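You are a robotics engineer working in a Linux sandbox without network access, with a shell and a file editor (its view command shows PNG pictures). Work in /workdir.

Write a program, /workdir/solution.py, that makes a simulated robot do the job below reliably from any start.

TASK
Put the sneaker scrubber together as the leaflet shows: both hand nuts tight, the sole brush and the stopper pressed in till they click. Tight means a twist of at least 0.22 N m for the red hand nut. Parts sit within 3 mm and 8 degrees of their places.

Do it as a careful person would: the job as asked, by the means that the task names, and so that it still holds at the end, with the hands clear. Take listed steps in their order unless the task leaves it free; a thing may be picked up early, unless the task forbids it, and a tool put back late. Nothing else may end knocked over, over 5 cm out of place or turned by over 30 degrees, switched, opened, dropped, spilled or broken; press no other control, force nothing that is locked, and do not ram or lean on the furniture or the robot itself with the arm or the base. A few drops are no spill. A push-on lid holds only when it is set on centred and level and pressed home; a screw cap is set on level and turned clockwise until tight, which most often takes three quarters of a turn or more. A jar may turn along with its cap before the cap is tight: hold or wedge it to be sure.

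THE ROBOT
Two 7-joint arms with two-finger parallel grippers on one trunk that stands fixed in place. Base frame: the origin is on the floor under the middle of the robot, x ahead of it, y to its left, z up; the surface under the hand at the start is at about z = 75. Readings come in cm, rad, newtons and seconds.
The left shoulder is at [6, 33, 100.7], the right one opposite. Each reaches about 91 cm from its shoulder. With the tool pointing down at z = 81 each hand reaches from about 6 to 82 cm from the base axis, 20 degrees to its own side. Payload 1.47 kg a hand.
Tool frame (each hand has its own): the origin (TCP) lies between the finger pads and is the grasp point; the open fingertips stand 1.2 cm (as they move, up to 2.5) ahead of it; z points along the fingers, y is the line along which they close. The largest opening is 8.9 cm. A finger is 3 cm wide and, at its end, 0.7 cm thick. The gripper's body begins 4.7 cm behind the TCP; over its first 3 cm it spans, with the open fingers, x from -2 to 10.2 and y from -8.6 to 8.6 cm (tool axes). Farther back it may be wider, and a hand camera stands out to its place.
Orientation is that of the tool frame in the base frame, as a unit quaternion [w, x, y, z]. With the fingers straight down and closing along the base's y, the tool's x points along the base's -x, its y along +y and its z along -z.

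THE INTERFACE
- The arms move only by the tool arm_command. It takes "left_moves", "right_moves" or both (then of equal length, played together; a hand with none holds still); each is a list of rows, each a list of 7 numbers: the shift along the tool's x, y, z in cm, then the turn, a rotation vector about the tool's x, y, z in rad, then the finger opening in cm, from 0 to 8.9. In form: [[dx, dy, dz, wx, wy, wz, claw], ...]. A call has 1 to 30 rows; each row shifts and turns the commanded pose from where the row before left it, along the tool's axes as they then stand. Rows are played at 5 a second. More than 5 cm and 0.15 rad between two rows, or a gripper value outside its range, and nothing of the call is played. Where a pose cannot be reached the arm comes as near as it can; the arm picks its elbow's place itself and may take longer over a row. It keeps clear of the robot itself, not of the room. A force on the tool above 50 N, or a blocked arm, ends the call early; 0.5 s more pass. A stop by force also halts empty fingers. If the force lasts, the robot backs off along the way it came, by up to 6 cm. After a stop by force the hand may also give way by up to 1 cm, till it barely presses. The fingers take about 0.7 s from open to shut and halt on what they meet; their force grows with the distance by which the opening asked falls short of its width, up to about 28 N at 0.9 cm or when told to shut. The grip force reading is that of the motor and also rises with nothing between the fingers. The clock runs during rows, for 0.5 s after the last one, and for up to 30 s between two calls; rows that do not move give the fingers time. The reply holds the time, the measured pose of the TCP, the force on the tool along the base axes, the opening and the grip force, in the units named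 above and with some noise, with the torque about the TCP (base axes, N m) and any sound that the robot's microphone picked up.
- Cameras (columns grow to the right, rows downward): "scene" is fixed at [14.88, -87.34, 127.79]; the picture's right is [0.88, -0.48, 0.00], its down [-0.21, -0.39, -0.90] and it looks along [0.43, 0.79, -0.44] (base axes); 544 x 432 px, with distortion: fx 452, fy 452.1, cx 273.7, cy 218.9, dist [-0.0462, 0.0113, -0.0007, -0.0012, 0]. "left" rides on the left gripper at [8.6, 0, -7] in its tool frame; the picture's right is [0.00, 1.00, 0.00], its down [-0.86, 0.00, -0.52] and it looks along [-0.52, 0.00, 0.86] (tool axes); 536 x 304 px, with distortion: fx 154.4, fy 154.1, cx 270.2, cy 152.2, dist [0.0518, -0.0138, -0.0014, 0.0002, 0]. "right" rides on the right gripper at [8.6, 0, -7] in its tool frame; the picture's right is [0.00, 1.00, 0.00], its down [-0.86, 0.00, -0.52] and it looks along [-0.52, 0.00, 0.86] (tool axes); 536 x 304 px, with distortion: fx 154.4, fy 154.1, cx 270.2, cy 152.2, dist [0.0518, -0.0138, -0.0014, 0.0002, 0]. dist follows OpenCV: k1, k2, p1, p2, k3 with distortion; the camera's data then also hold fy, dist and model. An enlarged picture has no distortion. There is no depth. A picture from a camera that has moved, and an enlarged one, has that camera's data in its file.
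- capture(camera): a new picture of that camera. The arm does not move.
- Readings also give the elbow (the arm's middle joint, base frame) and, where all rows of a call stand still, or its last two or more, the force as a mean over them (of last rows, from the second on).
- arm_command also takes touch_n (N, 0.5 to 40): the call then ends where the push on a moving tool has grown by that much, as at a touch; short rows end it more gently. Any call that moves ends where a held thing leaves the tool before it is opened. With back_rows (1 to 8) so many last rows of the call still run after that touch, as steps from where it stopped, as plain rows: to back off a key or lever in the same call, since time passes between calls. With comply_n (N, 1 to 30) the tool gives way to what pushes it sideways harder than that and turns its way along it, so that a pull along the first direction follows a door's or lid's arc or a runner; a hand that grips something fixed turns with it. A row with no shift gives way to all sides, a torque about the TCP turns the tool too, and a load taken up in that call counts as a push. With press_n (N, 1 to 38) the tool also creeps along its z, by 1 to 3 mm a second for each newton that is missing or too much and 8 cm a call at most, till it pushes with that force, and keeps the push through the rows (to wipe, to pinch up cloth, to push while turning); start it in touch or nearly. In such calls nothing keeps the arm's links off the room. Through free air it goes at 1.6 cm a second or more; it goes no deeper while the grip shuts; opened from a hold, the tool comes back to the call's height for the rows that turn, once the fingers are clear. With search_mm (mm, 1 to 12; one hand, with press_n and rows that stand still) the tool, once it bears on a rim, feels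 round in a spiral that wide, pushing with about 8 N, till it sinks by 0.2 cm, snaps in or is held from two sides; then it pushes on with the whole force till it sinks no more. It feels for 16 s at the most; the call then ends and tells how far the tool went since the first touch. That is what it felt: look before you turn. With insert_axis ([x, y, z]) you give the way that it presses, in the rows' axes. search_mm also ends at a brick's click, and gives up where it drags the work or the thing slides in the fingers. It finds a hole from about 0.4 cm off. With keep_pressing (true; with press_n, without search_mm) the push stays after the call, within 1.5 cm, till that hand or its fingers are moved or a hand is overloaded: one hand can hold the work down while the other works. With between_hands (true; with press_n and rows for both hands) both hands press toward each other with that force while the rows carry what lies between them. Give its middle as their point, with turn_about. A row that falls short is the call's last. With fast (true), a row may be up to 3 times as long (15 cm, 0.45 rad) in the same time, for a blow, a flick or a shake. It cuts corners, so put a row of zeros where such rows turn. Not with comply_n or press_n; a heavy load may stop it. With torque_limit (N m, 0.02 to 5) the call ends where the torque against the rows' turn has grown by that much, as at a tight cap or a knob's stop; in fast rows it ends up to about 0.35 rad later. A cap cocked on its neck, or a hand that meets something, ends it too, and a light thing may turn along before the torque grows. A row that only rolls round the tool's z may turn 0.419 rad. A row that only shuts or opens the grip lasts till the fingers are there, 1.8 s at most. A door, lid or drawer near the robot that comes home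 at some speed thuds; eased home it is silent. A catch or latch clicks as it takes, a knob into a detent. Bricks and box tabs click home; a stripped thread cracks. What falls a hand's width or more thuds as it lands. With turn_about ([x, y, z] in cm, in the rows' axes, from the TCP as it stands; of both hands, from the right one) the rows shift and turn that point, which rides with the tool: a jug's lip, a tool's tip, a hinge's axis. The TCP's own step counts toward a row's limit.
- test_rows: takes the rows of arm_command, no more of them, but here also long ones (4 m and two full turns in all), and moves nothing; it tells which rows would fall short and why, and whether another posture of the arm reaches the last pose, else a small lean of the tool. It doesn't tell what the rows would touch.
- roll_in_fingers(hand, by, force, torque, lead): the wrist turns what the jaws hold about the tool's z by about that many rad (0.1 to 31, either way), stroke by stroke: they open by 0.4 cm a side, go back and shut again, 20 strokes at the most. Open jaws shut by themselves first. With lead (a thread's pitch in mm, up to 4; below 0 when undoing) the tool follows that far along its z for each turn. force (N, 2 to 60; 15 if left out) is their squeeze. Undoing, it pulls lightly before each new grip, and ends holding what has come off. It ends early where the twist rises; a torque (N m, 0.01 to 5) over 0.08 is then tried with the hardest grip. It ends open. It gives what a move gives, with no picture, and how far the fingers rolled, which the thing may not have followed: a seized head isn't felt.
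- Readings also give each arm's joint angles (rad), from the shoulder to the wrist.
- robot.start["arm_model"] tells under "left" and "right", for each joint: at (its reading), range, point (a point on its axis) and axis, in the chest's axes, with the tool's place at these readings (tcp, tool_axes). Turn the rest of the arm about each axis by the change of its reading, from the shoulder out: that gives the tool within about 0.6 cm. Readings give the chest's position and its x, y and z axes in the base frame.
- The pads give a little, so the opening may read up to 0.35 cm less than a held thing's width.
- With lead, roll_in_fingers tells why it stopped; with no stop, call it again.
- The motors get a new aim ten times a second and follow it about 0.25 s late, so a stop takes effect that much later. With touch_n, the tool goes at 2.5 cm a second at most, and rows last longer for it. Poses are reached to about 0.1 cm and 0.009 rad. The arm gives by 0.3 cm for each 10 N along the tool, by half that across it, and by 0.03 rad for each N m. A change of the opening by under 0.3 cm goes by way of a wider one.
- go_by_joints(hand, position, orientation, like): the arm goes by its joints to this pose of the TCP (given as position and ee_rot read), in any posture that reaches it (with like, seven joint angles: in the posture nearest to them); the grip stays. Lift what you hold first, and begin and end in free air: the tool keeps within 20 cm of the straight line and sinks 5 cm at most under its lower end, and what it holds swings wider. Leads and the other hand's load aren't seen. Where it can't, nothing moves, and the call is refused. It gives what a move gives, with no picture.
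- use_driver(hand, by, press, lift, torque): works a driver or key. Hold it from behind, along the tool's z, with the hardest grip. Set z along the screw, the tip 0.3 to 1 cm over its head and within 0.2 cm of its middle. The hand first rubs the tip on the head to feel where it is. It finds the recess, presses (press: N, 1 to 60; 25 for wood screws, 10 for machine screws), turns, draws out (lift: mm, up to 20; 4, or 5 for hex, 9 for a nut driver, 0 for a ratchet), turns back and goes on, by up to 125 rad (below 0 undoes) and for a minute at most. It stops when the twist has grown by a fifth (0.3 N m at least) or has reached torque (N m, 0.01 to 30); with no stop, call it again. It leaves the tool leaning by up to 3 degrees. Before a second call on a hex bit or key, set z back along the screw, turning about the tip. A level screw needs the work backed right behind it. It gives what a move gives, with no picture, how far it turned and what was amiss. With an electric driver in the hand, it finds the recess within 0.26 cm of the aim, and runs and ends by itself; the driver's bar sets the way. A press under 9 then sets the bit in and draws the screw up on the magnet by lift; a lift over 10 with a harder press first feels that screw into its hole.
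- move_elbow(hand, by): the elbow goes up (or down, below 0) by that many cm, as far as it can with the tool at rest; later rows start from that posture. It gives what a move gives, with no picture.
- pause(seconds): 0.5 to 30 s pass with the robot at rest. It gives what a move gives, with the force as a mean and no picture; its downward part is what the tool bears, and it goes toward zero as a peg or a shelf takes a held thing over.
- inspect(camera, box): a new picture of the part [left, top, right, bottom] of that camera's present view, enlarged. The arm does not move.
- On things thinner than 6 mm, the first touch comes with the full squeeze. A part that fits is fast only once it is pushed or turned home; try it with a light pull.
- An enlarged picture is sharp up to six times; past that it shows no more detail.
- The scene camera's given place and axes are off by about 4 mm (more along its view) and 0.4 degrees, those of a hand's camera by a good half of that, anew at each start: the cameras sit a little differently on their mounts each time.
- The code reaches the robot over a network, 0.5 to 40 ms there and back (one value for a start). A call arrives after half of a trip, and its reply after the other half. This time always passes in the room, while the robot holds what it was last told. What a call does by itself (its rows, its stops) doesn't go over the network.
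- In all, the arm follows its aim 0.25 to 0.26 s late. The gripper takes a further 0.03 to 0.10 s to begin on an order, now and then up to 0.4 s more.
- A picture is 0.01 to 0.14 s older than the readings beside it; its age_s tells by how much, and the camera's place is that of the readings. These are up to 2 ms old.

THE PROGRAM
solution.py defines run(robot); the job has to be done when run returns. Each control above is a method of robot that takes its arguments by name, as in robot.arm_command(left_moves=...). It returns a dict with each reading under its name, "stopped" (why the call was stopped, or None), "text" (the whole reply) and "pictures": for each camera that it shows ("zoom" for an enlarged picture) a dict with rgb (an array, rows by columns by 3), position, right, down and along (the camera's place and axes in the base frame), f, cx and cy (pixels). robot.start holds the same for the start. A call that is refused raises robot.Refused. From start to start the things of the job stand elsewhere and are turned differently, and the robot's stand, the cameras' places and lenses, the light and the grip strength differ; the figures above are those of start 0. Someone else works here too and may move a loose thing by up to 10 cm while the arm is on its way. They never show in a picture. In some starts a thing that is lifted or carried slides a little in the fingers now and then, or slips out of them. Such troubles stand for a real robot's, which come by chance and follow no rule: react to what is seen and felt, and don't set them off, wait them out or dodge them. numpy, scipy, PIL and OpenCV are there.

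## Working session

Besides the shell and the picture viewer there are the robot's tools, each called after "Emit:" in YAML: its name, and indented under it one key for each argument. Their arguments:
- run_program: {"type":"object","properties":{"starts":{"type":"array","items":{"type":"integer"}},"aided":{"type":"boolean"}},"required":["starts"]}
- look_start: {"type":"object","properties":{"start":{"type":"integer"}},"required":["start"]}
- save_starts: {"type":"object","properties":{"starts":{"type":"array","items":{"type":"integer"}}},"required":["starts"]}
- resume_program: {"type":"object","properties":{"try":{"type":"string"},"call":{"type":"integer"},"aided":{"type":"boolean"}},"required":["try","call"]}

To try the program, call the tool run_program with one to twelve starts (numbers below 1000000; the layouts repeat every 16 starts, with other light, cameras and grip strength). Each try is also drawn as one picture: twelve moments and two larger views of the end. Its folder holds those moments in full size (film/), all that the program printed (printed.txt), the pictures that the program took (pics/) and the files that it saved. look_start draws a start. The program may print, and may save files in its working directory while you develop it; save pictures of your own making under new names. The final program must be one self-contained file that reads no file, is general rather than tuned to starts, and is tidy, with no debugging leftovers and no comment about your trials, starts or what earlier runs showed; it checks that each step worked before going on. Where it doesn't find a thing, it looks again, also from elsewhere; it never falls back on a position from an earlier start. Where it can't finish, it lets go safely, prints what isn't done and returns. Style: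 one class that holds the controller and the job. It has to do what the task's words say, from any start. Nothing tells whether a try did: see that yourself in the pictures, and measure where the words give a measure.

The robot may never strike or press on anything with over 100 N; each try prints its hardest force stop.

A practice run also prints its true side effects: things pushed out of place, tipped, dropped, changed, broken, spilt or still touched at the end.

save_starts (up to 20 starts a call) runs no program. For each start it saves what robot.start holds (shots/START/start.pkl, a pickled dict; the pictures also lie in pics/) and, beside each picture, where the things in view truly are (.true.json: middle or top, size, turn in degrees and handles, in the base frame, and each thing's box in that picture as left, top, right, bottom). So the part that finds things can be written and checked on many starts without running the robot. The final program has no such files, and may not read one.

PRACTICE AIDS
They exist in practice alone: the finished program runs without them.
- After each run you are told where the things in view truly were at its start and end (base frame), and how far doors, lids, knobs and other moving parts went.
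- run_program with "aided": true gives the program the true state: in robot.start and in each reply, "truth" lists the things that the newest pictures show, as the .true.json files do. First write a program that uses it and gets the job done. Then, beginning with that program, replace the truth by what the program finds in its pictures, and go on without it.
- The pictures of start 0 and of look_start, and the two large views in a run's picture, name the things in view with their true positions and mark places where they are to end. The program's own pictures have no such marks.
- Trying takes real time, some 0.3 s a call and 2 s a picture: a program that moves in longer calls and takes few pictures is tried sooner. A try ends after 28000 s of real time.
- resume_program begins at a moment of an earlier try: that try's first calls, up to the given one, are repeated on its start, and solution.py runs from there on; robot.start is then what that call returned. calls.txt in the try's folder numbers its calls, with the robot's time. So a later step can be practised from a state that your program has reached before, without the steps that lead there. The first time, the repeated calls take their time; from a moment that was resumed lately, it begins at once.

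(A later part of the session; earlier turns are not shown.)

```bash
cd /workdir; cat build.sh; ls dev; cat dev/hook.py dev/x_tumble.py dev/ed.py dev/z1.py dev/show.py
```

```text
#!/bin/sh
# build.sh [final]
cd /workdir; cat src/a_head.py src/b_vision.py src/c_arm.py src/d_job.py > dev/main.py
if [ "$1" = final ]; then cp dev/main.py solution.py; else cat dev/main.py dev/hook.py $1 > solution.py; fi
python3 -m py_compile solution.py
cal.py
cal_inc.py
e1.py
e2.py
e3.py
e4.py
e5.py
e6.py
e7.py
e8.py
ed.py
hook.py
kin.py
lib0.py
main.py
moved.py
rescore.py
show.py
stats.py
tp.py
tv.py
tw.py
util.py
why.py
why2.py
wr.py
x_drop.py
x_tumble.py
x_wrist.py
z1.py
z2.py
z3.py
z4.py
z5.py


# ======== development hook ========
import pickle, time as _time
np.set_printoptions(precision=2, suppress=True, linewidth=200)
_log = open('log.txt', 'w')
def _p(job, *a): print('%7.1f' % job.reading['time'], '#%d' % job.robot.n, *a, file=_log, flush=True)
class _Robot:
    def __init__(s, r): s.r = r; s.start = r.start; s.Refused = r.Refused; s.n = 0; s.truth = r.start.get('truth')
    def __getattr__(s, name):
        def call(**k):
            s.n += 1
            try: out = getattr(s.r, name)(**k)
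            except s.Refused as e: _p(s.job, 'REFUSED', name, e); raise
            if out.get('truth'): s.truth = out['truth']
            ex = [l.replace('the force on the tool changed by as much as was asked','TOUCH').split('; the commanded')[0][:170] for l in out['text'].split('\n') if l and not l.startswith(('left_', 'right_', 'chest', 'time', 'stops so', 'every row', 'left joints', 'right joints'))]
            if ex and name != 'inspect': _p(s.job, '   >', name, ex)
            return out
        return call
def _wrap(name, after):
    f = getattr(ScrubberAssembly, name)
    def g(s, *a, **k):
        try: r = f(s, *a, **k)
        except RuntimeError as e:
            if not hasattr(e, 'told'): e.told = 1; _p(s, '!!! SETBACK in', name, e, [s.reading[h + '_gripper_width'] for h in HANDS])
            raise
        after(s, r, *a); return r
    setattr(ScrubberAssembly, name, g)
def _snap(s, v, *a):
    d = dict(v); d['white'] = s.white[v['hand']]; d['rgb'] = np.uint8(np.round(v['rgb'] * d['white'])); d['truth'] = s.robot.truth
    d['base'] = s.base; d['mounts'] = s.mounts
    pickle.dump(d, open('v%04d.pkl' % s.robot.n, 'wb'))
def _spot(s, r, hand, kind, point, *a):
    pickle.dump((kind.name, point, a), open('s%04d.pkl' % s.robot.n, 'wb'))
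    _p(s, '  spot', kind.name, point, *((r.at - point, 'yaw %.1f score %.2f' % (np.degrees(r.yaw), r.score), ['', 'LYING', 'INVERTED'][r.rest]) if r else ('NONE',)))
def _state(tag):
    def f(s, r, *a):
        h = s.route.hand
        _p(s, ' ', tag, s.held_at() - (to_world(s.base, s.todo[0][1]) if s.base is not None else 0), 'F', s.sense(h, 'force'), 'w', s.sense(h, 'gripper_width'), 'q', s.sense(h, 'joint angles'))
    return f
def _choose(s, r, *a): _p(s, 'route', r.kind.name, r.hand, 'cost %.1f' % r.cost, 'tilt/pick/put', np.degrees([r.tilt, r.pick, r.put]).round(), '' if getattr(r, 'final', 1) else ('DETOUR', to_world(s.base, r.place)))
def _survey(s, r, *a):
    if len(a[0]) > 1: _p(s, 'base', s.base, 'leaflet', s.leaflet, s.mounts)
    _p(s, [(p.kind.name, *p.at[:2].round(1).tolist(), round(float(p.score), 2)) for p in s.parts])
def _save(s, r, *a):
    if not r: return
    d = {k: v for k, v in s.__dict__.items() if k not in ('robot', 'route', 'parts', 'todo', 'reading')}
    d['parts'] = [dict(p._asdict(), kind=p.kind.name) for p in s.parts]; d['left'] = len(s.todo) - 1
    pickle.dump(d, open('state%04d.pkl' % s.robot.n, 'wb')); _p(s, 'DONE', a[0].name)
_wrap('snap', _snap); _wrap('spot', _spot); _wrap('choose', _choose); _wrap('note_parts', _survey); _wrap('install', _save)
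for _n in ('line_up', 'thread', 'press', 'screw'): _wrap(_n, _state(_n))
def _bring(s, r, *a):
    if not r: _p(s, '     stop at', s.held_at() - s.target(0), 'F', s.sense(s.route.hand, 'force'))
_wrap('bring', _bring); _wrap('twist', lambda s, r: _p(s, '      twist %.2f' % r, 'w', s.sense(s.route.hand, 'gripper_width')))
_wrap('sweep', lambda s, r, *a: len(a) > 1 and _p(s, '   sweep %.2f' % (s.turned[s.route.place] / TURN), 'z %.2f' % s.held_at()[2], 'T', s.sense(s.route.hand, 'ft_torque'), 'F', s.sense(s.route.hand, 'force'), 'w', s.sense(s.route.hand, 'gripper_width'), s.sense(s.route.hand, 'joint angles')))
_fit = fit_base
def fit_base(views, base, *a):
    r = _fit(views, base, *a); print('          fit_base', (r[0] - base) * [1, 1, 57.3], r[2], file=_log); return r
_init = ScrubberAssembly.__init__
def _newinit(s, robot):
    r = _Robot(robot); r.job = s; _init(s, r); pickle.dump(r.truth, open('truth.pkl', 'wb'))
ScrubberAssembly.__init__ = _newinit

def run(robot):
    job = ScrubberAssembly(robot); R = job.robot
    rng = np.random.default_rng(int(1000 * abs(robot.start["left_position"][0])))
    for hand in HANDS: job.rise(hand, 111.0)
    def truth(kind):
        return [(t['centre'], t['tilt']) for t in R.truth if kind.name.split()[0] in t['name'] and kind.name.split()[-1] in t['name']]
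    pick = job.pick
    def dropping(part):
        t = _time.process_time()
        pick(part); r = job.route
        print('  picked', part.kind.name, 'rest', part.rest, part.at[:2], 'tilt %.0f' % np.degrees(r.tilt), 'final' if r.final else 'detour')
        if r.final:
            job.drops += 1
            job.move(r.hand, r.way.grasp + [0, 0, rng.uniform(5, 12), 0, rng.uniform(-0.9, -0.3)], step=3)
            job.move(r.hand, opening=6, still=3)
            raise RuntimeError('DROPPED')
    job.pick = dropping
    for i, count in ((0, 4), (8, 3), (14, 3), (15, 2)):
        job.drops = 0; job.todo = [s for s in STEPS if s == STEPS[i] or s[0] is not STEPS[i][0]]
        job.posts = lambda part=None, place=None: np.array([[*o.at[:2], o.kind.radius, o.at[2] + o.kind.height] for o in job.parts if o.score > 0.55 and not (part and o.at is part.at)] + [[*to_world(job.base, (x, 0, 0))[:2], 0.7, 95] for x in (9.2, -9.2) if (x, 0, 0) != place])
        kind = STEPS[i][0]
        if kind is not STOPPER: job.todo = list(STEPS)
        for _ in range(12):
            if job.drops >= count + 1: break
            job.attempt(*STEPS[i]); _p(job, 'TRUTH', truth(kind))
            if job.route is None and not job.loose(kind): break
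def sub(f,*pairs):
    s=open(f).read()
    for a,b in pairs:
        assert s.count(a)==1,(a,s.count(a))
        s=s.replace(a,b)
    open(f,'w').write(s)
def between(f,a,b,new):
    s=open(f).read();i=s.index(a);k=s.index(b,i) if b else len(s)
    open(f,'w').write(s[:i]+new+s[k:])
J='src/d_job.py'
from dev.util import *
import dev.main as M
def view(r,n):
    v=load(f'runs/{r}/v{n:04d}.pkl'); v['rgb']=np.float32(v['rgb']/v['white']); return M.mounted(v,v['mounts'][v['hand']])
def ground(v,u,w,z):
    d=v['axes']@np.array([(u-v['cx'])/v['f'],(w-v['cy'])/v['f'],1]); return v['eye']+d*(z-v['eye'][2])/d[2]
def crop(v,p,half=2.5,s=60):
    g=M.make_grid(p,(half,half),s); im=np.uint8(np.clip(np.nan_to_num(M.flatten(v,v['rgb'],g,p[2]))*150,0,255))[...,::-1].copy()
    for k in range(int(2*half)+1):
        for j in range(int(2*half)+1): cv2.circle(im,(k*s,j*s),1,(0,255,255))
    return im
if __name__=='__main__':
    ims=[]
    for r,n,u,w in (('0',56,315,189),('1',56,811-536,216),('2',56,1351-1072,212),('4',56,215,449-306),('7',55,707-536,486-306),('10',55,1323-1072,485-306)):
        v=view('019_start'+r,n); p=ground(v,u,w,76); print(r,p,v['eye']); ims.append(crop(v,p))
    for r,n,c in (('0',337,[48.4,26.6,76.7]),('1',325,[79,-23.5,76.7]),('4',300,[34.9,33.2,76.7]),('10',300,[70.5,-45.2,76.4])):
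        ims.append(crop(view('019_start'+r,n),np.array(c)))
    cv2.imwrite('m1.png',tile(ims,5))
import sys,glob
from dev.util import *
d=sorted(glob.glob(f'runs/{sys.argv[1]}*'))[0]
ims=[]
for n in sys.argv[4:]:
    dd=d
    if ':' in n: r,n=n.split(':'); dd=sorted(glob.glob(f'runs/{r}*'))[0]
    v=load(f'{dd}/v{int(n):04d}.pkl');im=np.uint8(255*(v['rgb'][...,::-1]/255.)**.7);sc=float(sys.argv[3])
    im=cv2.resize(im,None,fx=sc,fy=sc,interpolation=cv2.INTER_AREA);cv2.putText(im,n,(3,14),0,.5,(0,0,255));ims.append(im)
cv2.imwrite('m1.png',tile(ims,int(sys.argv[2])))
```

```bash
cd /workdir; ls runs | tail -20; for s in 0 4 7; do echo == $s; cat runs/020_start$s*/printed.txt | cut -c1-150 | head -60; done; cat dev/tp.py dev/moved.py
```

```text
017_start19
017_start22
017_start28
017_start30
018_start24
018_start26
018_start29
018_start31
018_start33
018_start36
018_start37
019_start0
019_start1
019_start10
019_start2
019_start4
019_start7
020_start0
020_start4
020_start7
== 0
  picked stopper rest 0 [ 47.06 -33.29] tilt 45 final
stopper: DROPPED
  picked stopper rest 1 [ 51.63 -36.48] tilt 65 detour
  picked stopper rest 0 [45.87  1.08] tilt 45 final
stopper: DROPPED
stopper: none is in sight
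  picked blue spacer rest 0 [ 74.82 -25.43] tilt 45 final
blue spacer: DROPPED
  picked blue spacer rest 0 [ 71.61 -34.2 ] tilt 35 final
blue spacer: DROPPED
  picked blue spacer rest 0 [ 69.96 -33.42] tilt 22 final
blue spacer: a pose was out of reach
Clearing the hands: the right hand does not get clear of the spindles
blue spacer: the right hand does not get clear of the spindles
Clearing the hands: the right hand does not get clear of the spindles
blue spacer: the right hand does not get clear of the spindles
Clearing the hands: the right hand does not get clear of the spindles
blue spacer: the right hand does not get clear of the spindles
Clearing the hands: the right hand does not get clear of the spindles
blue spacer: the right hand does not get clear of the spindles
Clearing the hands: the right hand does not get clear of the spindles
blue spacer: the right hand does not get clear of the spindles
Clearing the hands: the right hand does not get clear of the spindles
blue spacer: the right hand does not get clear of the spindles
Clearing the hands: the right hand does not get clear of the spindles
blue spacer: the right hand does not get clear of the spindles
Clearing the hands: the right hand does not get clear of the spindles
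blue spacer: the right hand does not get clear of the spindles
Clearing the hands: the right hand does not get clear of the spindles
blue spacer: the right hand does not get clear of the spindles
Clearing the hands: the right hand does not get clear of the spindles
hand nut: the right hand does not get clear of the spindles
Clearing the hands: the right hand does not get clear of the spindles
hand nut: the right hand does not get clear of the spindles
Clearing the hands: the right hand does not get clear of the spindles
hand nut: the right hand does not get clear of the spindles
  picked hand nut rest 0 [ 81.61 -22.04] tilt 30 final
hand nut: a pose was out of reach
Clearing the hands: the right hand does not get clear of the spindles
hand nut: the right hand does not get clear of the spindles
Clearing the hands: the right hand does not get clear of the spindles
hand nut: the right hand does not get clear of the spindles
Clearing the hands: the right hand does not get clear of the spindles
hand nut: the right hand does not get clear of the spindles
Clearing the hands: the right hand does not get clear of the spindles
hand nut: the right hand does not get clear of the spindles
Clearing the hands: the right hand does not get clear of the spindles
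hand nut: the right hand does not get clear of the spindles
Clearing the hands: the right hand does not get clear of the spindles
hand nut: the right hand does not get clear of the spindles
Clearing the hands: the right hand does not get clear of the spindles
hand nut: the right hand does not get clear of the spindles
Clearing the hands: the right hand does not get clear of the spindles
hand nut: the right hand does not get clear of the spindles
Clearing the hands: the right hand does not get clear of the spindles
hand nut: the right hand does not get clear of the spindles
Clearing the hands: the right hand does not get clear of the spindles
hand nut: the right hand does not get clear of the spindles
Clearing the hands: the right hand does not get clear of the spindles
hand nut: the right hand does not get clear of the spindles
== 4
  picked stopper rest 0 [ 34.69 -33.59] tilt 45 final
stopper: DROPPED
stopper: no hand has a free way
stopper: no hand has a free way
stopper: the grip missed
  picked stopper rest 1 [ 37.78 -33.03] tilt -35 detour
  picked stopper rest 0 [35.57 -4.98] tilt 45 final
stopper: DROPPED
  picked stopper rest 1 [34.8 -5.1] tilt -35 detour
  picked stopper rest 0 [35.62 -5.05] tilt 45 final
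stopper: DROPPED
stopper: none is in sight
  picked blue spacer rest 0 [ 60.4  -44.03] tilt 45 final
blue spacer: DROPPED
  picked blue spacer rest 0 [ 63.27 -37.83] tilt 45 final
blue spacer: DROPPED
  picked blue spacer rest 0 [67.87 -0.37] tilt 28 final
blue spacer: DROPPED
Clearing the hands: the right hand does not get clear of the spindles
blue spacer: the right hand does not get clear of the spindles
Clearing the hands: the right hand does not get clear of the spindles
blue spacer: the right hand does not get clear of the spindles
Clearing the hands: the right hand does not get clear of the spindles
blue spacer: the right hand does not get clear of the spindles
  picked blue spacer rest 0 [66.89  0.28] tilt 28 final
blue spacer: DROPPED
Clearing the hands: the right hand does not get clear of the spindles
hand nut: the right hand does not get clear of the spindles
Clearing the hands: the right hand does not get clear of the spindles
hand nut: the right hand does not get clear of the spindles
Clearing the hands: the right hand does not get clear of the spindles
hand nut: the right hand does not get clear of the spindles
Clearing the hands: the right hand does not get clear of the spindles
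hand nut: the right hand does not get clear of the spindles
  picked hand nut rest 0 [ 70.26 -34.54] tilt 45 final
hand nut: DROPPED
  picked hand nut rest 2 [ 74.71 -34.83] tilt 55 detour
hand nut: no hand has a free way
hand nut: no hand has a free way
hand nut: no hand has a free way
hand nut: no hand has a free way
hand nut: no hand has a free way
hand nut: no hand has a free way
  picked hand nut rest 0 [42.66 11.97] tilt 45 final
hand nut: DROPPED
  picked hand nut rest 0 [42.   10.02] tilt 45 final
hand nut: DROPPED
  picked hand nut rest 0 [42.66 13.06] tilt 45 final
hand nut: DROPPED
== 7
  picked stopper rest 0 [32.41 17.72] tilt 45 final
stopper: DROPPED
stopper: the grip missed
stopper: the grip missed
stopper: the grip missed
stopper: the grip missed
stopper: the grip missed
stopper: the grip missed
stopper: stopped in row 4 (right hand): the arm was blocked (arm near the robot's body); the commanded pose is now the measured one
stopper: the grip missed
stopper: the grip missed
stopper: the grip missed
stopper: the grip missed
blue spacer: it is not where it was
  picked blue spacer rest 0 [ 57.37 -46.39] tilt 45 final
blue spacer: DROPPED
  picked blue spacer rest 0 [ 56.37 -36.81] tilt 18 final
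blue spacer: DROPPED
  picked blue spacer rest 0 [61.71 -7.38] tilt 45 final
blue spacer: DROPPED
  picked blue spacer rest 0 [ 62.68 -15.95] tilt 45 final
blue spacer: DROPPED
  picked hand nut rest 0 [ 62.42 -25.68] tilt 45 final
hand nut: DROPPED
  picked hand nut rest 0 [ 63.19 -29.28] tilt 45 final
hand nut: DROPPED
hand nut: no hand has a free way
hand nut: no hand has a free way
hand nut: no hand has a free way
hand nut: no hand has a free way
hand nut: no hand has a free way
hand nut: no hand has a free way
hand nut: no hand has a free way
hand nut: no hand has a free way
hand nut: no hand has a free way
hand nut: no hand has a free way
  picked hand nut rest 0 [56.63 13.07] tilt 45 final
hand nut: DROPPED
  picked hand nut rest 0 [67.57 21.17] tilt 45 final
hand nut: DROPPED
  picked hand nut rest 2 [61.14 31.52] tilt 55 detour
hand nut: the grip missed
hand nut: the grip missed
hand nut: the grip missed
hand nut: the grip missed
hand nut: the grip missed
hand nut: the grip missed
hand nut: the grip missed
hand nut: the grip missed
hand nut: the grip missed
import pickle,time,sys
from dev.main import *
from lay import truth
np.set_printoptions(precision=2,suppress=True,linewidth=170)
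def mk(s):
    st=pickle.load(open(f'shots/{s}/start.pkl','rb'))
    j=ScrubberAssembly(SimpleNamespace(start=st)); j.reading=dict(st)
    for h in HANDS:
        home=np.array([46.0, 31.0 * HANDS[h], 110.0, 0.0, 0.5]);q=np.array([j.PARK_JOINTS])
        for _ in range(4): q=follow(j.arms[h],q,home[None])
        j.reading[h+'_joint angles']=q[0]; j.stance[h]=home
    return j
def fill(j,s):
    for t in truth(s):
        if t['name']=='scrubber base': j.base=np.array([*t['centre'][:2],np.radians(t['yaw'])]);continue
        k=[k for k in KINDS if t['name'].split()[0]==k.name.split()[0] or t['name'].endswith(k.name)][0]
        j.parts.append(SimpleNamespace(kind=k,at=np.array([*t['centre'][:2],75]),yaw=np.radians(t['yaw']),score=.8))
    j.leaflet=np.array([min(j.base[0]+18,83),j.base[1],0])
def sim(j,verbose=True):
    o=[]
    while j.todo:
        k,pl=j.todo[0];side=to_world(j.base,pl)[1]-j.base[1]
        for part in sorted(j.loose(k),key=lambda p:-side*p.at[1])[:1]:
            R=sorted([r for h in HANDS for r in j.routes(h,part,pl)],key=lambda r:r.cost)
            j.parts=[p for p in j.parts if p is not part]
            if not R: o.append(f'{k.name[:4]} NONE {part.at[:2]}')
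            elif R[0].cost>12 or round(np.degrees(R[0].tilt))!=k.tilts[0]: r=R[0];o.append(f'{k.name[:4]} {r.hand[0]} {r.cost:.0f} {np.degrees([r.tilt,r.pick,r.put]).round().astype(int)}')
        if k is NUT:
            R=sorted([r for h in HANDS for r in j.strokes(h,pl)],key=lambda r:r.cost)
            o.append('scr NONE' if not R else f'scr {R[0].hand[0]} {np.degrees([R[0].tilt,R[0].pick,R[0].put]).round().astype(int)}')
        j.todo.pop(0)
    return o

import glob,os
def fromrun(d):
    s=int(d.split('start')[1]);j=mk(s%16)
    st=pickle.load(open(sorted(glob.glob(d+'/state*.pkl'))[0],'rb'));j.base=st['base'];j.mounts=st['mounts']
    V=[]
    for f in sorted(glob.glob(d+'/v*.pkl'))[:9]:
        v=pickle.load(open(f,'rb'));v['rgb']=np.float32(v['rgb']/v['white']);V.append(mounted(v,j.mounts[v['hand']]))
    c=d+'/cache.pkl'
    if not os.path.exists(c):
        j.leaflet=find_leaflet(V,j.base);j.note_parts(V,[TABLE])
        pickle.dump((j.leaflet,[dict(vars(p),kind=KINDS.index(p.kind)) for p in j.parts],find_wall(V,[p.at for p in j.parts]),find_clutter(V,[p.at for p in j.parts],j.parts)),open(c,'wb'))
    j.leaflet,P,j.wall,j.clutter=pickle.load(open(c,'rb'));j.parts=[SimpleNamespace(**dict(p,kind=KINDS[p['kind']])) for p in P];j.berths=[p.at for p in j.parts]
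    return j
if __name__=='__main__':
  for d in sys.argv[1:]:
    j=fromrun(d);t=time.time();print(d[-8:],len(j.parts),j.wall,'; '.join(sim(j)),round(time.time()-t))
from dev.tp import *
import copy
rng=np.random.default_rng(0);bad=0;n=0
for d in sys.argv[2:]:
  for it in range(int(sys.argv[1])):
    j=fromrun(d);i=rng.integers(16)
    for _ in range(i):
        k,pl=j.todo[0];side=to_world(j.base,pl)[1]-j.base[1]
        j.forget(sorted(j.loose(k),key=lambda p:-side*p.at[1])[0]);j.todo.pop(0)
    k,pl=j.todo[0];side=to_world(j.base,pl)[1]-j.base[1];p=sorted(j.loose(k),key=lambda p:-side*p.at[1])[0]
    for _ in range(200):
        at=p.at+rng.uniform(4,10)*spin(rng.uniform(0,7))[:,0]
        a,b,_=to_frame(j.base,at);be,asd,_=to_frame(j.leaflet,at);D,g=j.clutter
        gap=min([outside(abs(a)-14.5,abs(b)-6.5),outside(-be,abs(asd)-21),j.wall-at[1],at[0]-26,90-np.hypot(*at[:2]),map_coordinates(D,((at[:2]-g.origin)*g.scale)[:,None],order=1)[0]]+[np.linalg.norm(o.at-at)-o.kind.radius for o in j.parts if o is not p])-k.radius
        if gap>(0.8 if k is not SOLE else -0.5): break
    p.at=at;n+=1
    R=sorted(j.options(HANDS,p,pl),key=lambda r:r.cost)
    if R and R[0].place!=pl: print('   detour',d[-2:],k.name,at[:2],'->',to_world(j.base,R[0].place)[:2],round(R[0].cost),[round(r.cost) for r in R if r.place==pl][:1],flush=True)
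    if not R: bad+=1;print(d[-2:],k.name,at[:2],'base',j.base,'leaf',j.leaflet,'gap %.1f'%gap,flush=True)
print(bad,n)
```

```bash
cd /workdir; sed -n '/^.*#4[0-9] route stopper/,$p' runs/020_start4/log.txt | grep -v "fit_base\|^.*\[('" | cut -c1-210 | head -70; echo ======; grep -n "INVERTED" runs/020_start7/log.txt; awk '/INVERTED/{f=1} f' runs/020_start7/log.txt | grep -v "fit_base\|^.*\[('" | cut -c1-230 | head -30
```

```text
   73.6 #44 route stopper right cost 2.5 tilt/pick/put [  45. -100.  -40.] 
   77.9 #46   spot stopper [ 34.75 -33.63  75.  ] [-0.06  0.04  0.  ] yaw -25.5 score 0.60 
   77.9 #47 route stopper right cost 1.4 tilt/pick/put [  45. -100.  -40.] 
   80.8 #50   spot stopper [ 34.69 -33.59  75.  ] [-0.01  0.03  0.  ] yaw 27.6 score 0.55 
   87.4 #54    > arm_command ['heard: thud']
   88.9 #54 !!! SETBACK in install DROPPED [8.87, 6.05]
   94.1 #58 TRUTH []
   96.2 #62   spot stopper [ 37.44 -30.99  75.  ] [ 0.   -0.03  0.  ] yaw 7.5 score 0.65 LYING
   96.2 #63   spot stopper [ 28.38 -21.62  75.  ] [-0.08  0.39  0.  ] yaw 0.0 score 0.41 LYING
  112.1 #65 route stopper right cost 28.9 tilt/pick/put [-35.   7. -23.] ('DETOUR', array([35.32, -4.9 ,  0.  ]))
  114.1 #67   spot stopper [ 37.45 -31.01  75.  ] [-0.04 -0.04  0.  ] yaw 15.0 score 0.50 LYING
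  114.1 #67 !!! SETBACK in choose no hand has a free way [8.87, 2.78]
  118.8 #71 TRUTH []
  120.8 #76   spot stopper [ 37.47 -31.01  75.  ] [-0.05 -0.03  0.  ] yaw 7.5 score 0.62 LYING
  120.8 #77   spot stopper [ 28.39 -27.14  75.  ] NONE
  120.8 #78   spot stopper [ 28.5  -18.88  75.  ] NONE
  137.0 #80 route stopper right cost 28.9 tilt/pick/put [-35.   7. -23.] ('DETOUR', array([35.32, -4.9 ,  0.  ]))
  139.0 #82   spot stopper [ 37.42 -31.05  75.  ] [-0.04  0.04  0.  ] yaw 15.0 score 0.49 LYING
  139.0 #82 !!! SETBACK in choose no hand has a free way [8.87, 2.73]
  144.1 #86 TRUTH []
  146.1 #90   spot stopper [ 37.44 -31.05  75.  ] [0.   0.01 0.  ] yaw 7.5 score 0.61 LYING
  146.1 #91   spot stopper [ 28.37 -27.18  75.  ] NONE
  146.1 #92   spot stopper [ 28.58 -21.98  75.  ] NONE
  161.5 #94 route stopper right cost 29.0 tilt/pick/put [-35.   7. -23.] ('DETOUR', array([35.32, -4.9 ,  0.  ]))
  163.5 #96   spot stopper [ 37.44 -31.04  75.  ] [0.82 0.04 0.  ] yaw -13.7 score 0.41 
  163.5 #97 route stopper right cost 3.4 tilt/pick/put [  45. -100.  -40.] 
  175.7 #100   spot stopper [ 38.26 -31.    75.  ] [-0.24  0.1   0.  ] yaw -13.5 score 0.35 
  181.4 #102 !!! SETBACK in install the grip missed [8.87, 0.0]
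  188.0 #106 TRUTH []
  190.0 #110   spot stopper [ 37.76 -32.97  75.  ] [-0.01 -0.04  0.  ] yaw 345.0 score 0.64 LYING
  190.0 #111   spot stopper [ 28.5  -27.17  75.  ] NONE
  190.0 #112   spot stopper [ 28.4  -22.29  75.  ] NONE
  205.9 #114 route stopper right cost 45.7 tilt/pick/put [-35. -15. -15.] ('DETOUR', array([35.32, -4.9 ,  0.  ]))
  207.9 #116   spot stopper [ 37.76 -33.01  75.  ] [ 0.03 -0.02  0.  ] yaw 345.0 score 0.49 LYING
  207.9 #117 route stopper right cost 45.2 tilt/pick/put [-35. -15. -15.] ('DETOUR', array([35.32, -4.9 ,  0.  ]))
  229.6 #124    > arm_command ['stopped in row 12 (right hand): TOUCH']
  236.1 #126 TRUTH []
  244.4 #133 route stopper left cost 1.9 tilt/pick/put [45. 25. 25.] 
  248.8 #135   spot stopper [35.54 -4.96 75.  ] [ 0.04 -0.02  0.  ] yaw -29.8 score 0.60 
  248.8 #136 route stopper left cost 1.0 tilt/pick/put [45. 25. 25.] 
  254.3 #139   spot stopper [35.57 -4.98 75.  ] [-0.01 -0.02  0.  ] yaw -22.1 score 0.55 
  262.6 #143 !!! SETBACK in install DROPPED [5.92, 8.83]
  269.3 #147 TRUTH []
  272.0 #151   spot stopper [35.   -4.86 75.  ] [0.47 0.22 0.  ] yaw 17.4 score 0.40 
  272.0 #152   spot stopper [28.36 -3.02 75.  ] [-0.15 -0.85  0.  ] yaw 352.5 score 0.37 LYING
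  272.0 #153   spot stopper [27.54  3.83 75.  ] [ 0.07 -0.19  0.  ] yaw 225.0 score 0.35 LYING
  290.2 #157   spot stopper [34.9  -5.07 75.  ] [-0.05 -0.04  0.  ] yaw 37.5 score 0.51 LYING
  290.2 #158   spot stopper [28.44  3.74 75.  ] NONE
  290.2 #159   spot stopper [29.05 23.12 75.  ] NONE
  303.7 #161 route stopper right cost 26.9 tilt/pick/put [-35.  38. -22.] ('DETOUR', array([35.32, -4.9 ,  0.  ]))
  306.5 #163   spot stopper [34.85 -5.11 75.  ] [-0.05  0.01  0.  ] yaw 37.5 score 0.49 LYING
  306.5 #164 route stopper right cost 26.4 tilt/pick/put [-35.  38. -22.] ('DETOUR', array([35.32, -4.9 ,  0.  ]))
  330.1 #171    > arm_command ['stopped in row 12 (right hand): TOUCH']
  336.5 #173 TRUTH []
  345.6 #180 route stopper left cost 1.9 tilt/pick/put [45. 25. 25.] 
  350.1 #182   spot stopper [35.63 -5.06 75.  ] [-0.    0.01  0.  ] yaw 20.3 score 0.62 
  350.1 #183 route stopper left cost 1.0 tilt/pick/put [45. 25. 25.] 
  355.6 #186   spot stopper [35.62 -5.05 75.  ] [-0.01 -0.01  0.  ] yaw 13.5 score 0.54 
  361.4 #190    > arm_command ['heard: thud']
  362.9 #190 !!! SETBACK in install DROPPED [6.0, 8.87]
  369.2 #194 TRUTH []
  372.0 #198   spot stopper [28.39 -2.92 75.  ] [-0.16 -0.03  0.  ] yaw 0.0 score 0.42 LYING
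  372.0 #199   spot stopper [27.67  3.59 75.  ] NONE
  390.2 #203   spot stopper [27.74 10.81 75.  ] NONE
  390.2 #204   spot stopper [28.45  4.16 75.  ] [-0.16 -0.09  0.  ] yaw 0.0 score 0.41 LYING
  405.7 #208   spot stopper [ 28.37 -11.07  75.  ] [-0.12 -0.08  0.  ] yaw 0.0 score 0.45 LYING
  405.7 #209   spot stopper [ 27.45 -18.82  75.  ] NONE
  456.2 #219   spot stopper [28.64 38.2  75.  ] [ 0.25 -0.01  0.  ] yaw 270.0 score 0.40 LYING
  456.2 #220   spot stopper [28.13 19.54 75.  ] [-0.04 -0.21  0.  ] yaw 7.5 score 0.41 LYING
  456.2 #221   spot stopper [28.33 25.69 75.  ] NONE
======
244:  797.3 #532   spot hand nut [61.17 31.47 75.  ] [-0.03  0.05  0.  ] yaw 98.7 score 0.90 INVERTED
  797.3 #532   spot hand nut [61.17 31.47 75.  ] [-0.03  0.05  0.  ] yaw 98.7 score 0.90 INVERTED
  797.3 #533 route hand nut left cost 19.5 tilt/pick/put [55. 70. 40.] ('DETOUR', array([53.03, 25.01,  0.  ]))
  817.8 #540    > arm_command ['stopped in row 10 (left hand): TOUCH']
  823.7 #542 TRUTH [([53.2, 25.1, 77.4], 82), ([44.6, -26.1, 76.7], 90)]
  831.2 #549 route hand nut left cost 1.9 tilt/pick/put [45. 70. 40.] 
  834.6 #551   spot hand nut [53.26 25.19 75.  ] [ 0.07 -0.06  0.  ] yaw 39.8 score 0.62 
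  834.6 #552 route hand nut left cost 0.8 tilt/pick/put [45. 70. 40.] 
  838.2 #555   spot hand nut [53.33 25.13 75.  ] [ 0.01 -0.01  0.  ] yaw 40.2 score 0.54 
  842.8 #557 !!! SETBACK in install the grip missed [3.97, 8.88]
  849.3 #561 TRUTH [([53.5, 25.1, 77.4], 82), ([44.6, -26.1, 76.7], 90)]
  852.8 #566 route hand nut left cost 1.8 tilt/pick/put [45. 70. 40.] 
  856.2 #568   spot hand nut [53.44 25.09 75.  ] [ 0.13 -0.03  0.  ] yaw 39.3 score 0.63 
  856.2 #569 route hand nut left cost 0.7 tilt/pick/put [45. 70. 40.] 
  859.7 #572   spot hand nut [53.56 25.06 75.  ] [ 0.03 -0.05  0.  ] yaw 38.7 score 0.55 
  864.3 #574 !!! SETBACK in install the grip missed [3.95, 8.88]
  870.8 #578 TRUTH [([53.7, 25.0, 77.4], 82), ([44.6, -26.1, 76.7], 90)]
  874.4 #583 route hand nut left cost 1.8 tilt/pick/put [45. 70. 40.] 
  877.8 #585   spot hand nut [53.7  25.06 75.  ] [ 0.08 -0.09  0.  ] yaw 37.9 score 0.63 
  877.8 #586 route hand nut left cost 0.7 tilt/pick/put [45. 70. 40.] 
  881.3 #589   spot hand nut [53.78 24.97 75.  ] [ 0.03 -0.01  0.  ] yaw 38.2 score 0.56 
  886.0 #591 !!! SETBACK in install the grip missed [3.93, 8.88]
  892.4 #595 TRUTH [([54.0, 24.9, 77.4], 81), ([44.6, -26.1, 76.7], 90)]
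  896.0 #600 route hand nut left cost 1.5 tilt/pick/put [45. 35.  5.] 
  898.6 #602   spot hand nut [54.03 24.92 75.  ] [-0.05 -0.08  0.  ] yaw 36.9 score 0.63 
  898.6 #603 route hand nut left cost 0.8 tilt/pick/put [45. 35.  5.] 
  902.2 #606   spot hand nut [53.97 24.84 75.  ] [ 0.04 -0.02  0.  ] yaw 35.5 score 0.58 
  906.8 #608 !!! SETBACK in install the grip missed [4.0, 8.88]
  912.9 #612 TRUTH [([54.0, 24.8, 77.4], 81), ([44.6, -26.1, 76.7], 90)]
  916.4 #617 route hand nut left cost 1.5 tilt/pick/put [45. 35.  5.] 
  919.0 #619   spot hand nut [54.05 24.79 75.  ] [ 0.04 -0.05  0.  ] yaw 35.5 score 0.65 
```

```bash
cd /workdir; grep -v "fit_base\|^.*\[('" runs/020_start0/log.txt | cut -c1-200 | head -60; cat dev/util.py; cat dev/z5.py
```

```text
   59.9 #41 base [69.96 -5.75  4.62] leaflet [83.    5.   -0.03] {'left': array([-0.01, -0.19, -0.26,  0.  ,  0.  ,  0.  ]), 'right': array([-0.03,  0.12,  0.2 ,  0.  ,  0.  ,  0.  ])}
   71.6 #44 route stopper right cost 1.7 tilt/pick/put [ 45. -75. -45.] 
   75.3 #46   spot stopper [ 47.11 -33.29  75.  ] [-0.06 -0.    0.  ] yaw -0.6 score 0.62 
   75.3 #47 route stopper right cost 0.7 tilt/pick/put [ 45. -75. -45.] 
   78.2 #50   spot stopper [ 47.06 -33.29  75.  ] [0.01 0.   0.  ] yaw 5.2 score 0.60 
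   86.2 #54 !!! SETBACK in install DROPPED [8.89, 6.01]
   92.0 #58 TRUTH []
   93.5 #62   spot stopper [ 51.61 -36.44  75.  ] [0.05 0.05 0.  ] yaw 82.5 score 0.50 LYING
   93.5 #63   spot stopper [ 34.52 -28.81  75.  ] NONE
   93.5 #64   spot stopper [ 38.69 -21.08  75.  ] [-0.05 -0.63  0.  ] yaw 0.0 score 0.39 LYING
  109.2 #66 route stopper right cost 23.5 tilt/pick/put [ 65. -97. -97.] ('DETOUR', array([45.87,  0.79,  0.  ]))
  113.0 #68   spot stopper [ 51.66 -36.39  75.  ] [-0.03 -0.08  0.  ] yaw 82.5 score 0.51 LYING
  113.0 #69 route stopper right cost 22.1 tilt/pick/put [ 65. -97. -97.] ('DETOUR', array([45.87,  0.79,  0.  ]))
  136.3 #76    > arm_command ['stopped in row 12 (right hand): TOUCH']
  142.7 #78 TRUTH []
  152.0 #85 route stopper right cost 1.6 tilt/pick/put [ 45. -20. -20.] 
  155.9 #87   spot stopper [45.92  1.02 75.  ] [-0.06  0.06  0.  ] yaw -4.5 score 0.60 
  155.9 #88 route stopper right cost 0.8 tilt/pick/put [ 45. -20. -20.] 
  161.3 #91   spot stopper [45.87  1.08 75.  ] [-0.02  0.    0.  ] yaw 6.5 score 0.53 
  167.7 #95    > arm_command ['heard: thud, thud, thud, thud']
  169.2 #95 !!! SETBACK in install DROPPED [8.89, 6.0]
  175.2 #99 TRUTH []
  178.2 #103   spot stopper [33.96  8.13 75.  ] [-0.14  0.11  0.  ] yaw 45.0 score 0.43 LYING
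  178.2 #104   spot stopper [38.93 17.98 75.  ] [-0.3   0.09  0.  ] yaw 29.0 score 0.25 
  198.0 #108   spot stopper [36.89 11.03 75.  ] [-0.23  0.19  0.  ] yaw 45.0 score 0.41 LYING
  198.0 #109   spot stopper [38.84 21.09 75.  ] NONE
  212.6 #112   spot stopper [38.49 21.18 75.  ] [-0.09  0.47  0.  ] yaw -29.1 score 0.27 
  212.6 #113   spot stopper [27.61 11.13 75.  ] [-0.09  0.34  0.  ] yaw 45.0 score 0.40 LYING
  232.5 #117   spot stopper [36.72 -4.6  75.  ] [-0.34  0.64  0.  ] yaw 45.0 score 0.37 LYING
  232.5 #118   spot stopper [ 36.62 -18.81  75.  ] NONE
  250.8 #121   spot stopper [27.78 -4.68 75.  ] [-0.23  0.09  0.  ] yaw 225.0 score 0.39 LYING
  250.8 #122   spot stopper [ 27.68 -18.71  75.  ] NONE
  269.9 #126   spot stopper [36.45 26.81 75.  ] NONE
  269.9 #127   spot stopper [47.35 18.07 75.  ] NONE
  297.5 #132   spot stopper [27.91 26.41 75.  ] [-0.52  0.32  0.  ] yaw 45.0 score 0.35 LYING
  350.3 #144   spot stopper [ 27.18 -34.59  75.  ] NONE
  366.2 #147   spot stopper [ 68.08 -60.85  75.  ] NONE
  366.2 #148   spot stopper [ 66.46 -29.54  75.  ] NONE
  399.8 #155   spot stopper [ 68.49 -30.81  75.  ] NONE
  417.2 #159   spot stopper [83.21 13.88 75.  ] NONE
  431.0 #163   spot stopper [ 64.53 -59.99  75.  ] [-0.45  0.35  0.  ] yaw 217.5 score 0.35 LYING
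  487.6 #173   spot stopper [77.43  9.1  75.  ] NONE
  514.4 #177 !!! SETBACK in install none is in sight [8.89, 8.89]
  514.4 #177 TRUTH []
  514.4 #179 route blue spacer right cost 0.3 tilt/pick/put [45. 65. 70.] 
  517.7 #181   spot blue spacer [ 74.85 -25.4   75.  ] [-0.03 -0.03  0.  ] yaw 22.0 score 0.65 
  517.7 #182 route blue spacer right cost -0.9 tilt/pick/put [45. 65. 68.] 
  521.3 #185   spot blue spacer [ 74.82 -25.43  75.  ] [-0.01 -0.02  0.  ] yaw 22.2 score 0.58 
  527.8 #189    > arm_command ['heard: thud']
  529.1 #189 !!! SETBACK in install DROPPED [8.89, 5.97]
  531.7 #192    > arm_command ['right hand out of reach, approached as far as the arm can: row 1 (row 1: the arm is stretched; short by 2.2 cm and 0.0 rad)']
  535.5 #193 TRUTH [([44.9, -5.6, 75.9], 0), ([71.6, -34.2, 75.9], 180)]
  541.0 #198 route blue spacer right cost 2.0 tilt/pick/put [ 35. -15. -12.] 
  544.0 #200   spot blue spacer [ 71.61 -34.21  75.  ] [-0.  0.  0.] yaw 22.3 score 0.69 
  544.0 #201 route blue spacer right cost 1.0 tilt/pick/put [ 35. -15. -12.] 
  553.5 #204   spot blue spacer [ 71.61 -34.2   75.  ] [-0.01 -0.03  0.  ] yaw 22.5 score 0.62 
  560.6 #208    > arm_command ['heard: thud']
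  562.9 #208 !!! SETBACK in install DROPPED [8.89, 5.97]
  565.7 #211    > arm_command ['right hand out of reach, approached as far as the arm can: row 1 (row 1: the arm is stretched; short by 2.1 cm and 0.0 rad)']
  569.4 #212 TRUTH [([44.9, -5.6, 75.9], 0), ([70.0, -33.4, 75.9], 180)]
import sys,pickle,numpy as np,cv2
sys.path.insert(0,'/workdir/dev')
from lib0 import *
np.set_printoptions(precision=3,suppress=True,linewidth=160)
def load(f): return pickle.load(open(f,'rb'))
def rect(c,o,ex,ey,xr,yr,s,grid=1,gain=1.):
    xs=np.arange(xr[0],xr[1],1/s);ys=np.arange(yr[0],yr[1],1/s)
    P=np.asarray(o,float)+xs[None,:,None]*np.asarray(ex,float)+ys[:,None,None]*np.asarray(ey,float)
    uv=proj(c,P).astype(np.float32)
    im=cv2.remap(c['rgb'][...,::-1].copy(),uv[...,0],uv[...,1],cv2.INTER_CUBIC)
    im=np.clip(im*gain,0,255).astype(np.uint8)
    if grid:
        ov=im.copy()
        for x in np.arange(np.ceil(xr[0]/grid)*grid,xr[1],grid):
            u=int(round((x-xr[0])*s)); cv2.line(ov,(u,0),(u,im.shape[0]),(0,255,255)); cv2.putText(im,f'{x:g}',(u+1,10),0,.38,(0,0,255));cv2.putText(ov,f'{x:g}',(u+1,10),0,.38,(0,0,255))
        for y in np.arange(np.ceil(yr[0]/grid)*grid,yr[1],grid):
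            v=int(round((y-yr[0])*s)); cv2.line(ov,(0,v),(im.shape[1],v),(0,255,255)); cv2.putText(im,f'{y:g}',(0,v-2),0,.38,(0,0,255));cv2.putText(ov,f'{y:g}',(0,v-2),0,.38,(0,0,255))
        im=cv2.addWeighted(im,.75,ov,.25,0)
    return im
def tile(ims,cols):
    h=max(i.shape[0] for i in ims);w=max(i.shape[1] for i in ims)
    W=np.zeros((h*((len(ims)+cols-1)//cols),w*cols,3),np.uint8)
    for k,i in enumerate(ims):
        if i.ndim==2: i=np.dstack([i]*3)
        W[h*(k//cols):h*(k//cols)+i.shape[0],w*(k%cols):w*(k%cols)+i.shape[1]]=i
    return W
from dev.z2 import *
YAW={'0':220,'1':330,'2':5,'4':70,'7':300,'10':37}
def job(a):
    (r,n),cands=a; v=view(r,n); out=[]
    for c in cands:
        kind=[k for k in M.KINDS if k.name==c[0]][0]; mid=np.array([*c[5],75+kind.radius]); scale=min(20,v['f']/np.linalg.norm(v['eye']-mid))
        g=M.make_grid(mid,1.5*kind.radius+1.4,scale); rgb=M.flatten(v,v['rgb'],g,mid[2])
        if np.isnan(rgb).mean()>0.15: continue
        paint=M.painted(rgb,kind.paint); field=M.edges(rgb)
        tone=np.float32(-np.log(rgb[...,1]+.1)) if kind is M.STOPPER else paint
        gx,gy=np.gradient(cv2.GaussianBlur(tone,(0,0),0.08*scale)); fall=np.nan_to_num(gx+1j*gy)*scale; fall/=abs(fall)+(0.1 if kind is M.STOPPER else 1)
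        def rate(tip,yaw):
            sh=M.silhouettes(kind,tip,yaw,mid-v['eye'],scale); h=sh.shape[1]//2
            gx,gy=np.gradient(sh.max(0)); a=M.correlate(fall,gx+1j*gy)[h:-h,h:-h]
            gx,gy=np.gradient(sh,axis=(1,2)); e=M.correlate(field,((gx+1j*gy)**2).sum(0))[h:-h,h:-h]
            s=np.sqrt(np.clip(a,0,1)*np.clip(e,0,1))*M.correlate(paint,sh.max(0))[h:-h,h:-h]
            i=np.unravel_index(s.argmax(),e.shape); return (s[i],a[i],e[i],np.degrees(yaw))
        best=[rate(M.lean(kind),yaw) for yaw in np.radians(np.arange(0,360,10))]
        b=max(best); o=max(x for x in best if abs(M.wrap(x[3]-b[3],360))>60); u=rate(0,0)
        out.append((c[0],c[1],*np.round([b[0],b[1],b[2],b[0]-o[0],b[0]-u[0],M.wrap(b[3]-YAW[r[9:]]*(kind is M.STOPPER),360)],2).tolist(),r[9:],n,c[5],c[7]))
    return out
if __name__=='__main__':
    cv2.setNumThreads(1)
    D={}
    for c in load('/tmp/z2.pkl'):
        if c[0]!='collar' and (c[1] or c[2]>0.24): D.setdefault((c[3],c[4]),[]).append(c)
    with Pool() as P: R=sum(P.map(job,D.items(),1),[])
    for k in sorted({r[0] for r in R}):
        T=sorted(r for r in R if r[0]==k and r[1]);F=sorted(r for r in R if r[0]==k and not r[1] and r[6]>-0.01)
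        print(k,len(T),len(F),np.percentile([r[2] for r in T],[0,10,25,50,90]), np.percentile([r[6] for r in T],[0,10,25,50,90]))
        for r in (T[:24:2]+[t for t in T if t[-1]>12] if k=='stopper' else T[:4])+F[-7:]: print('  ',*r[1:])
```

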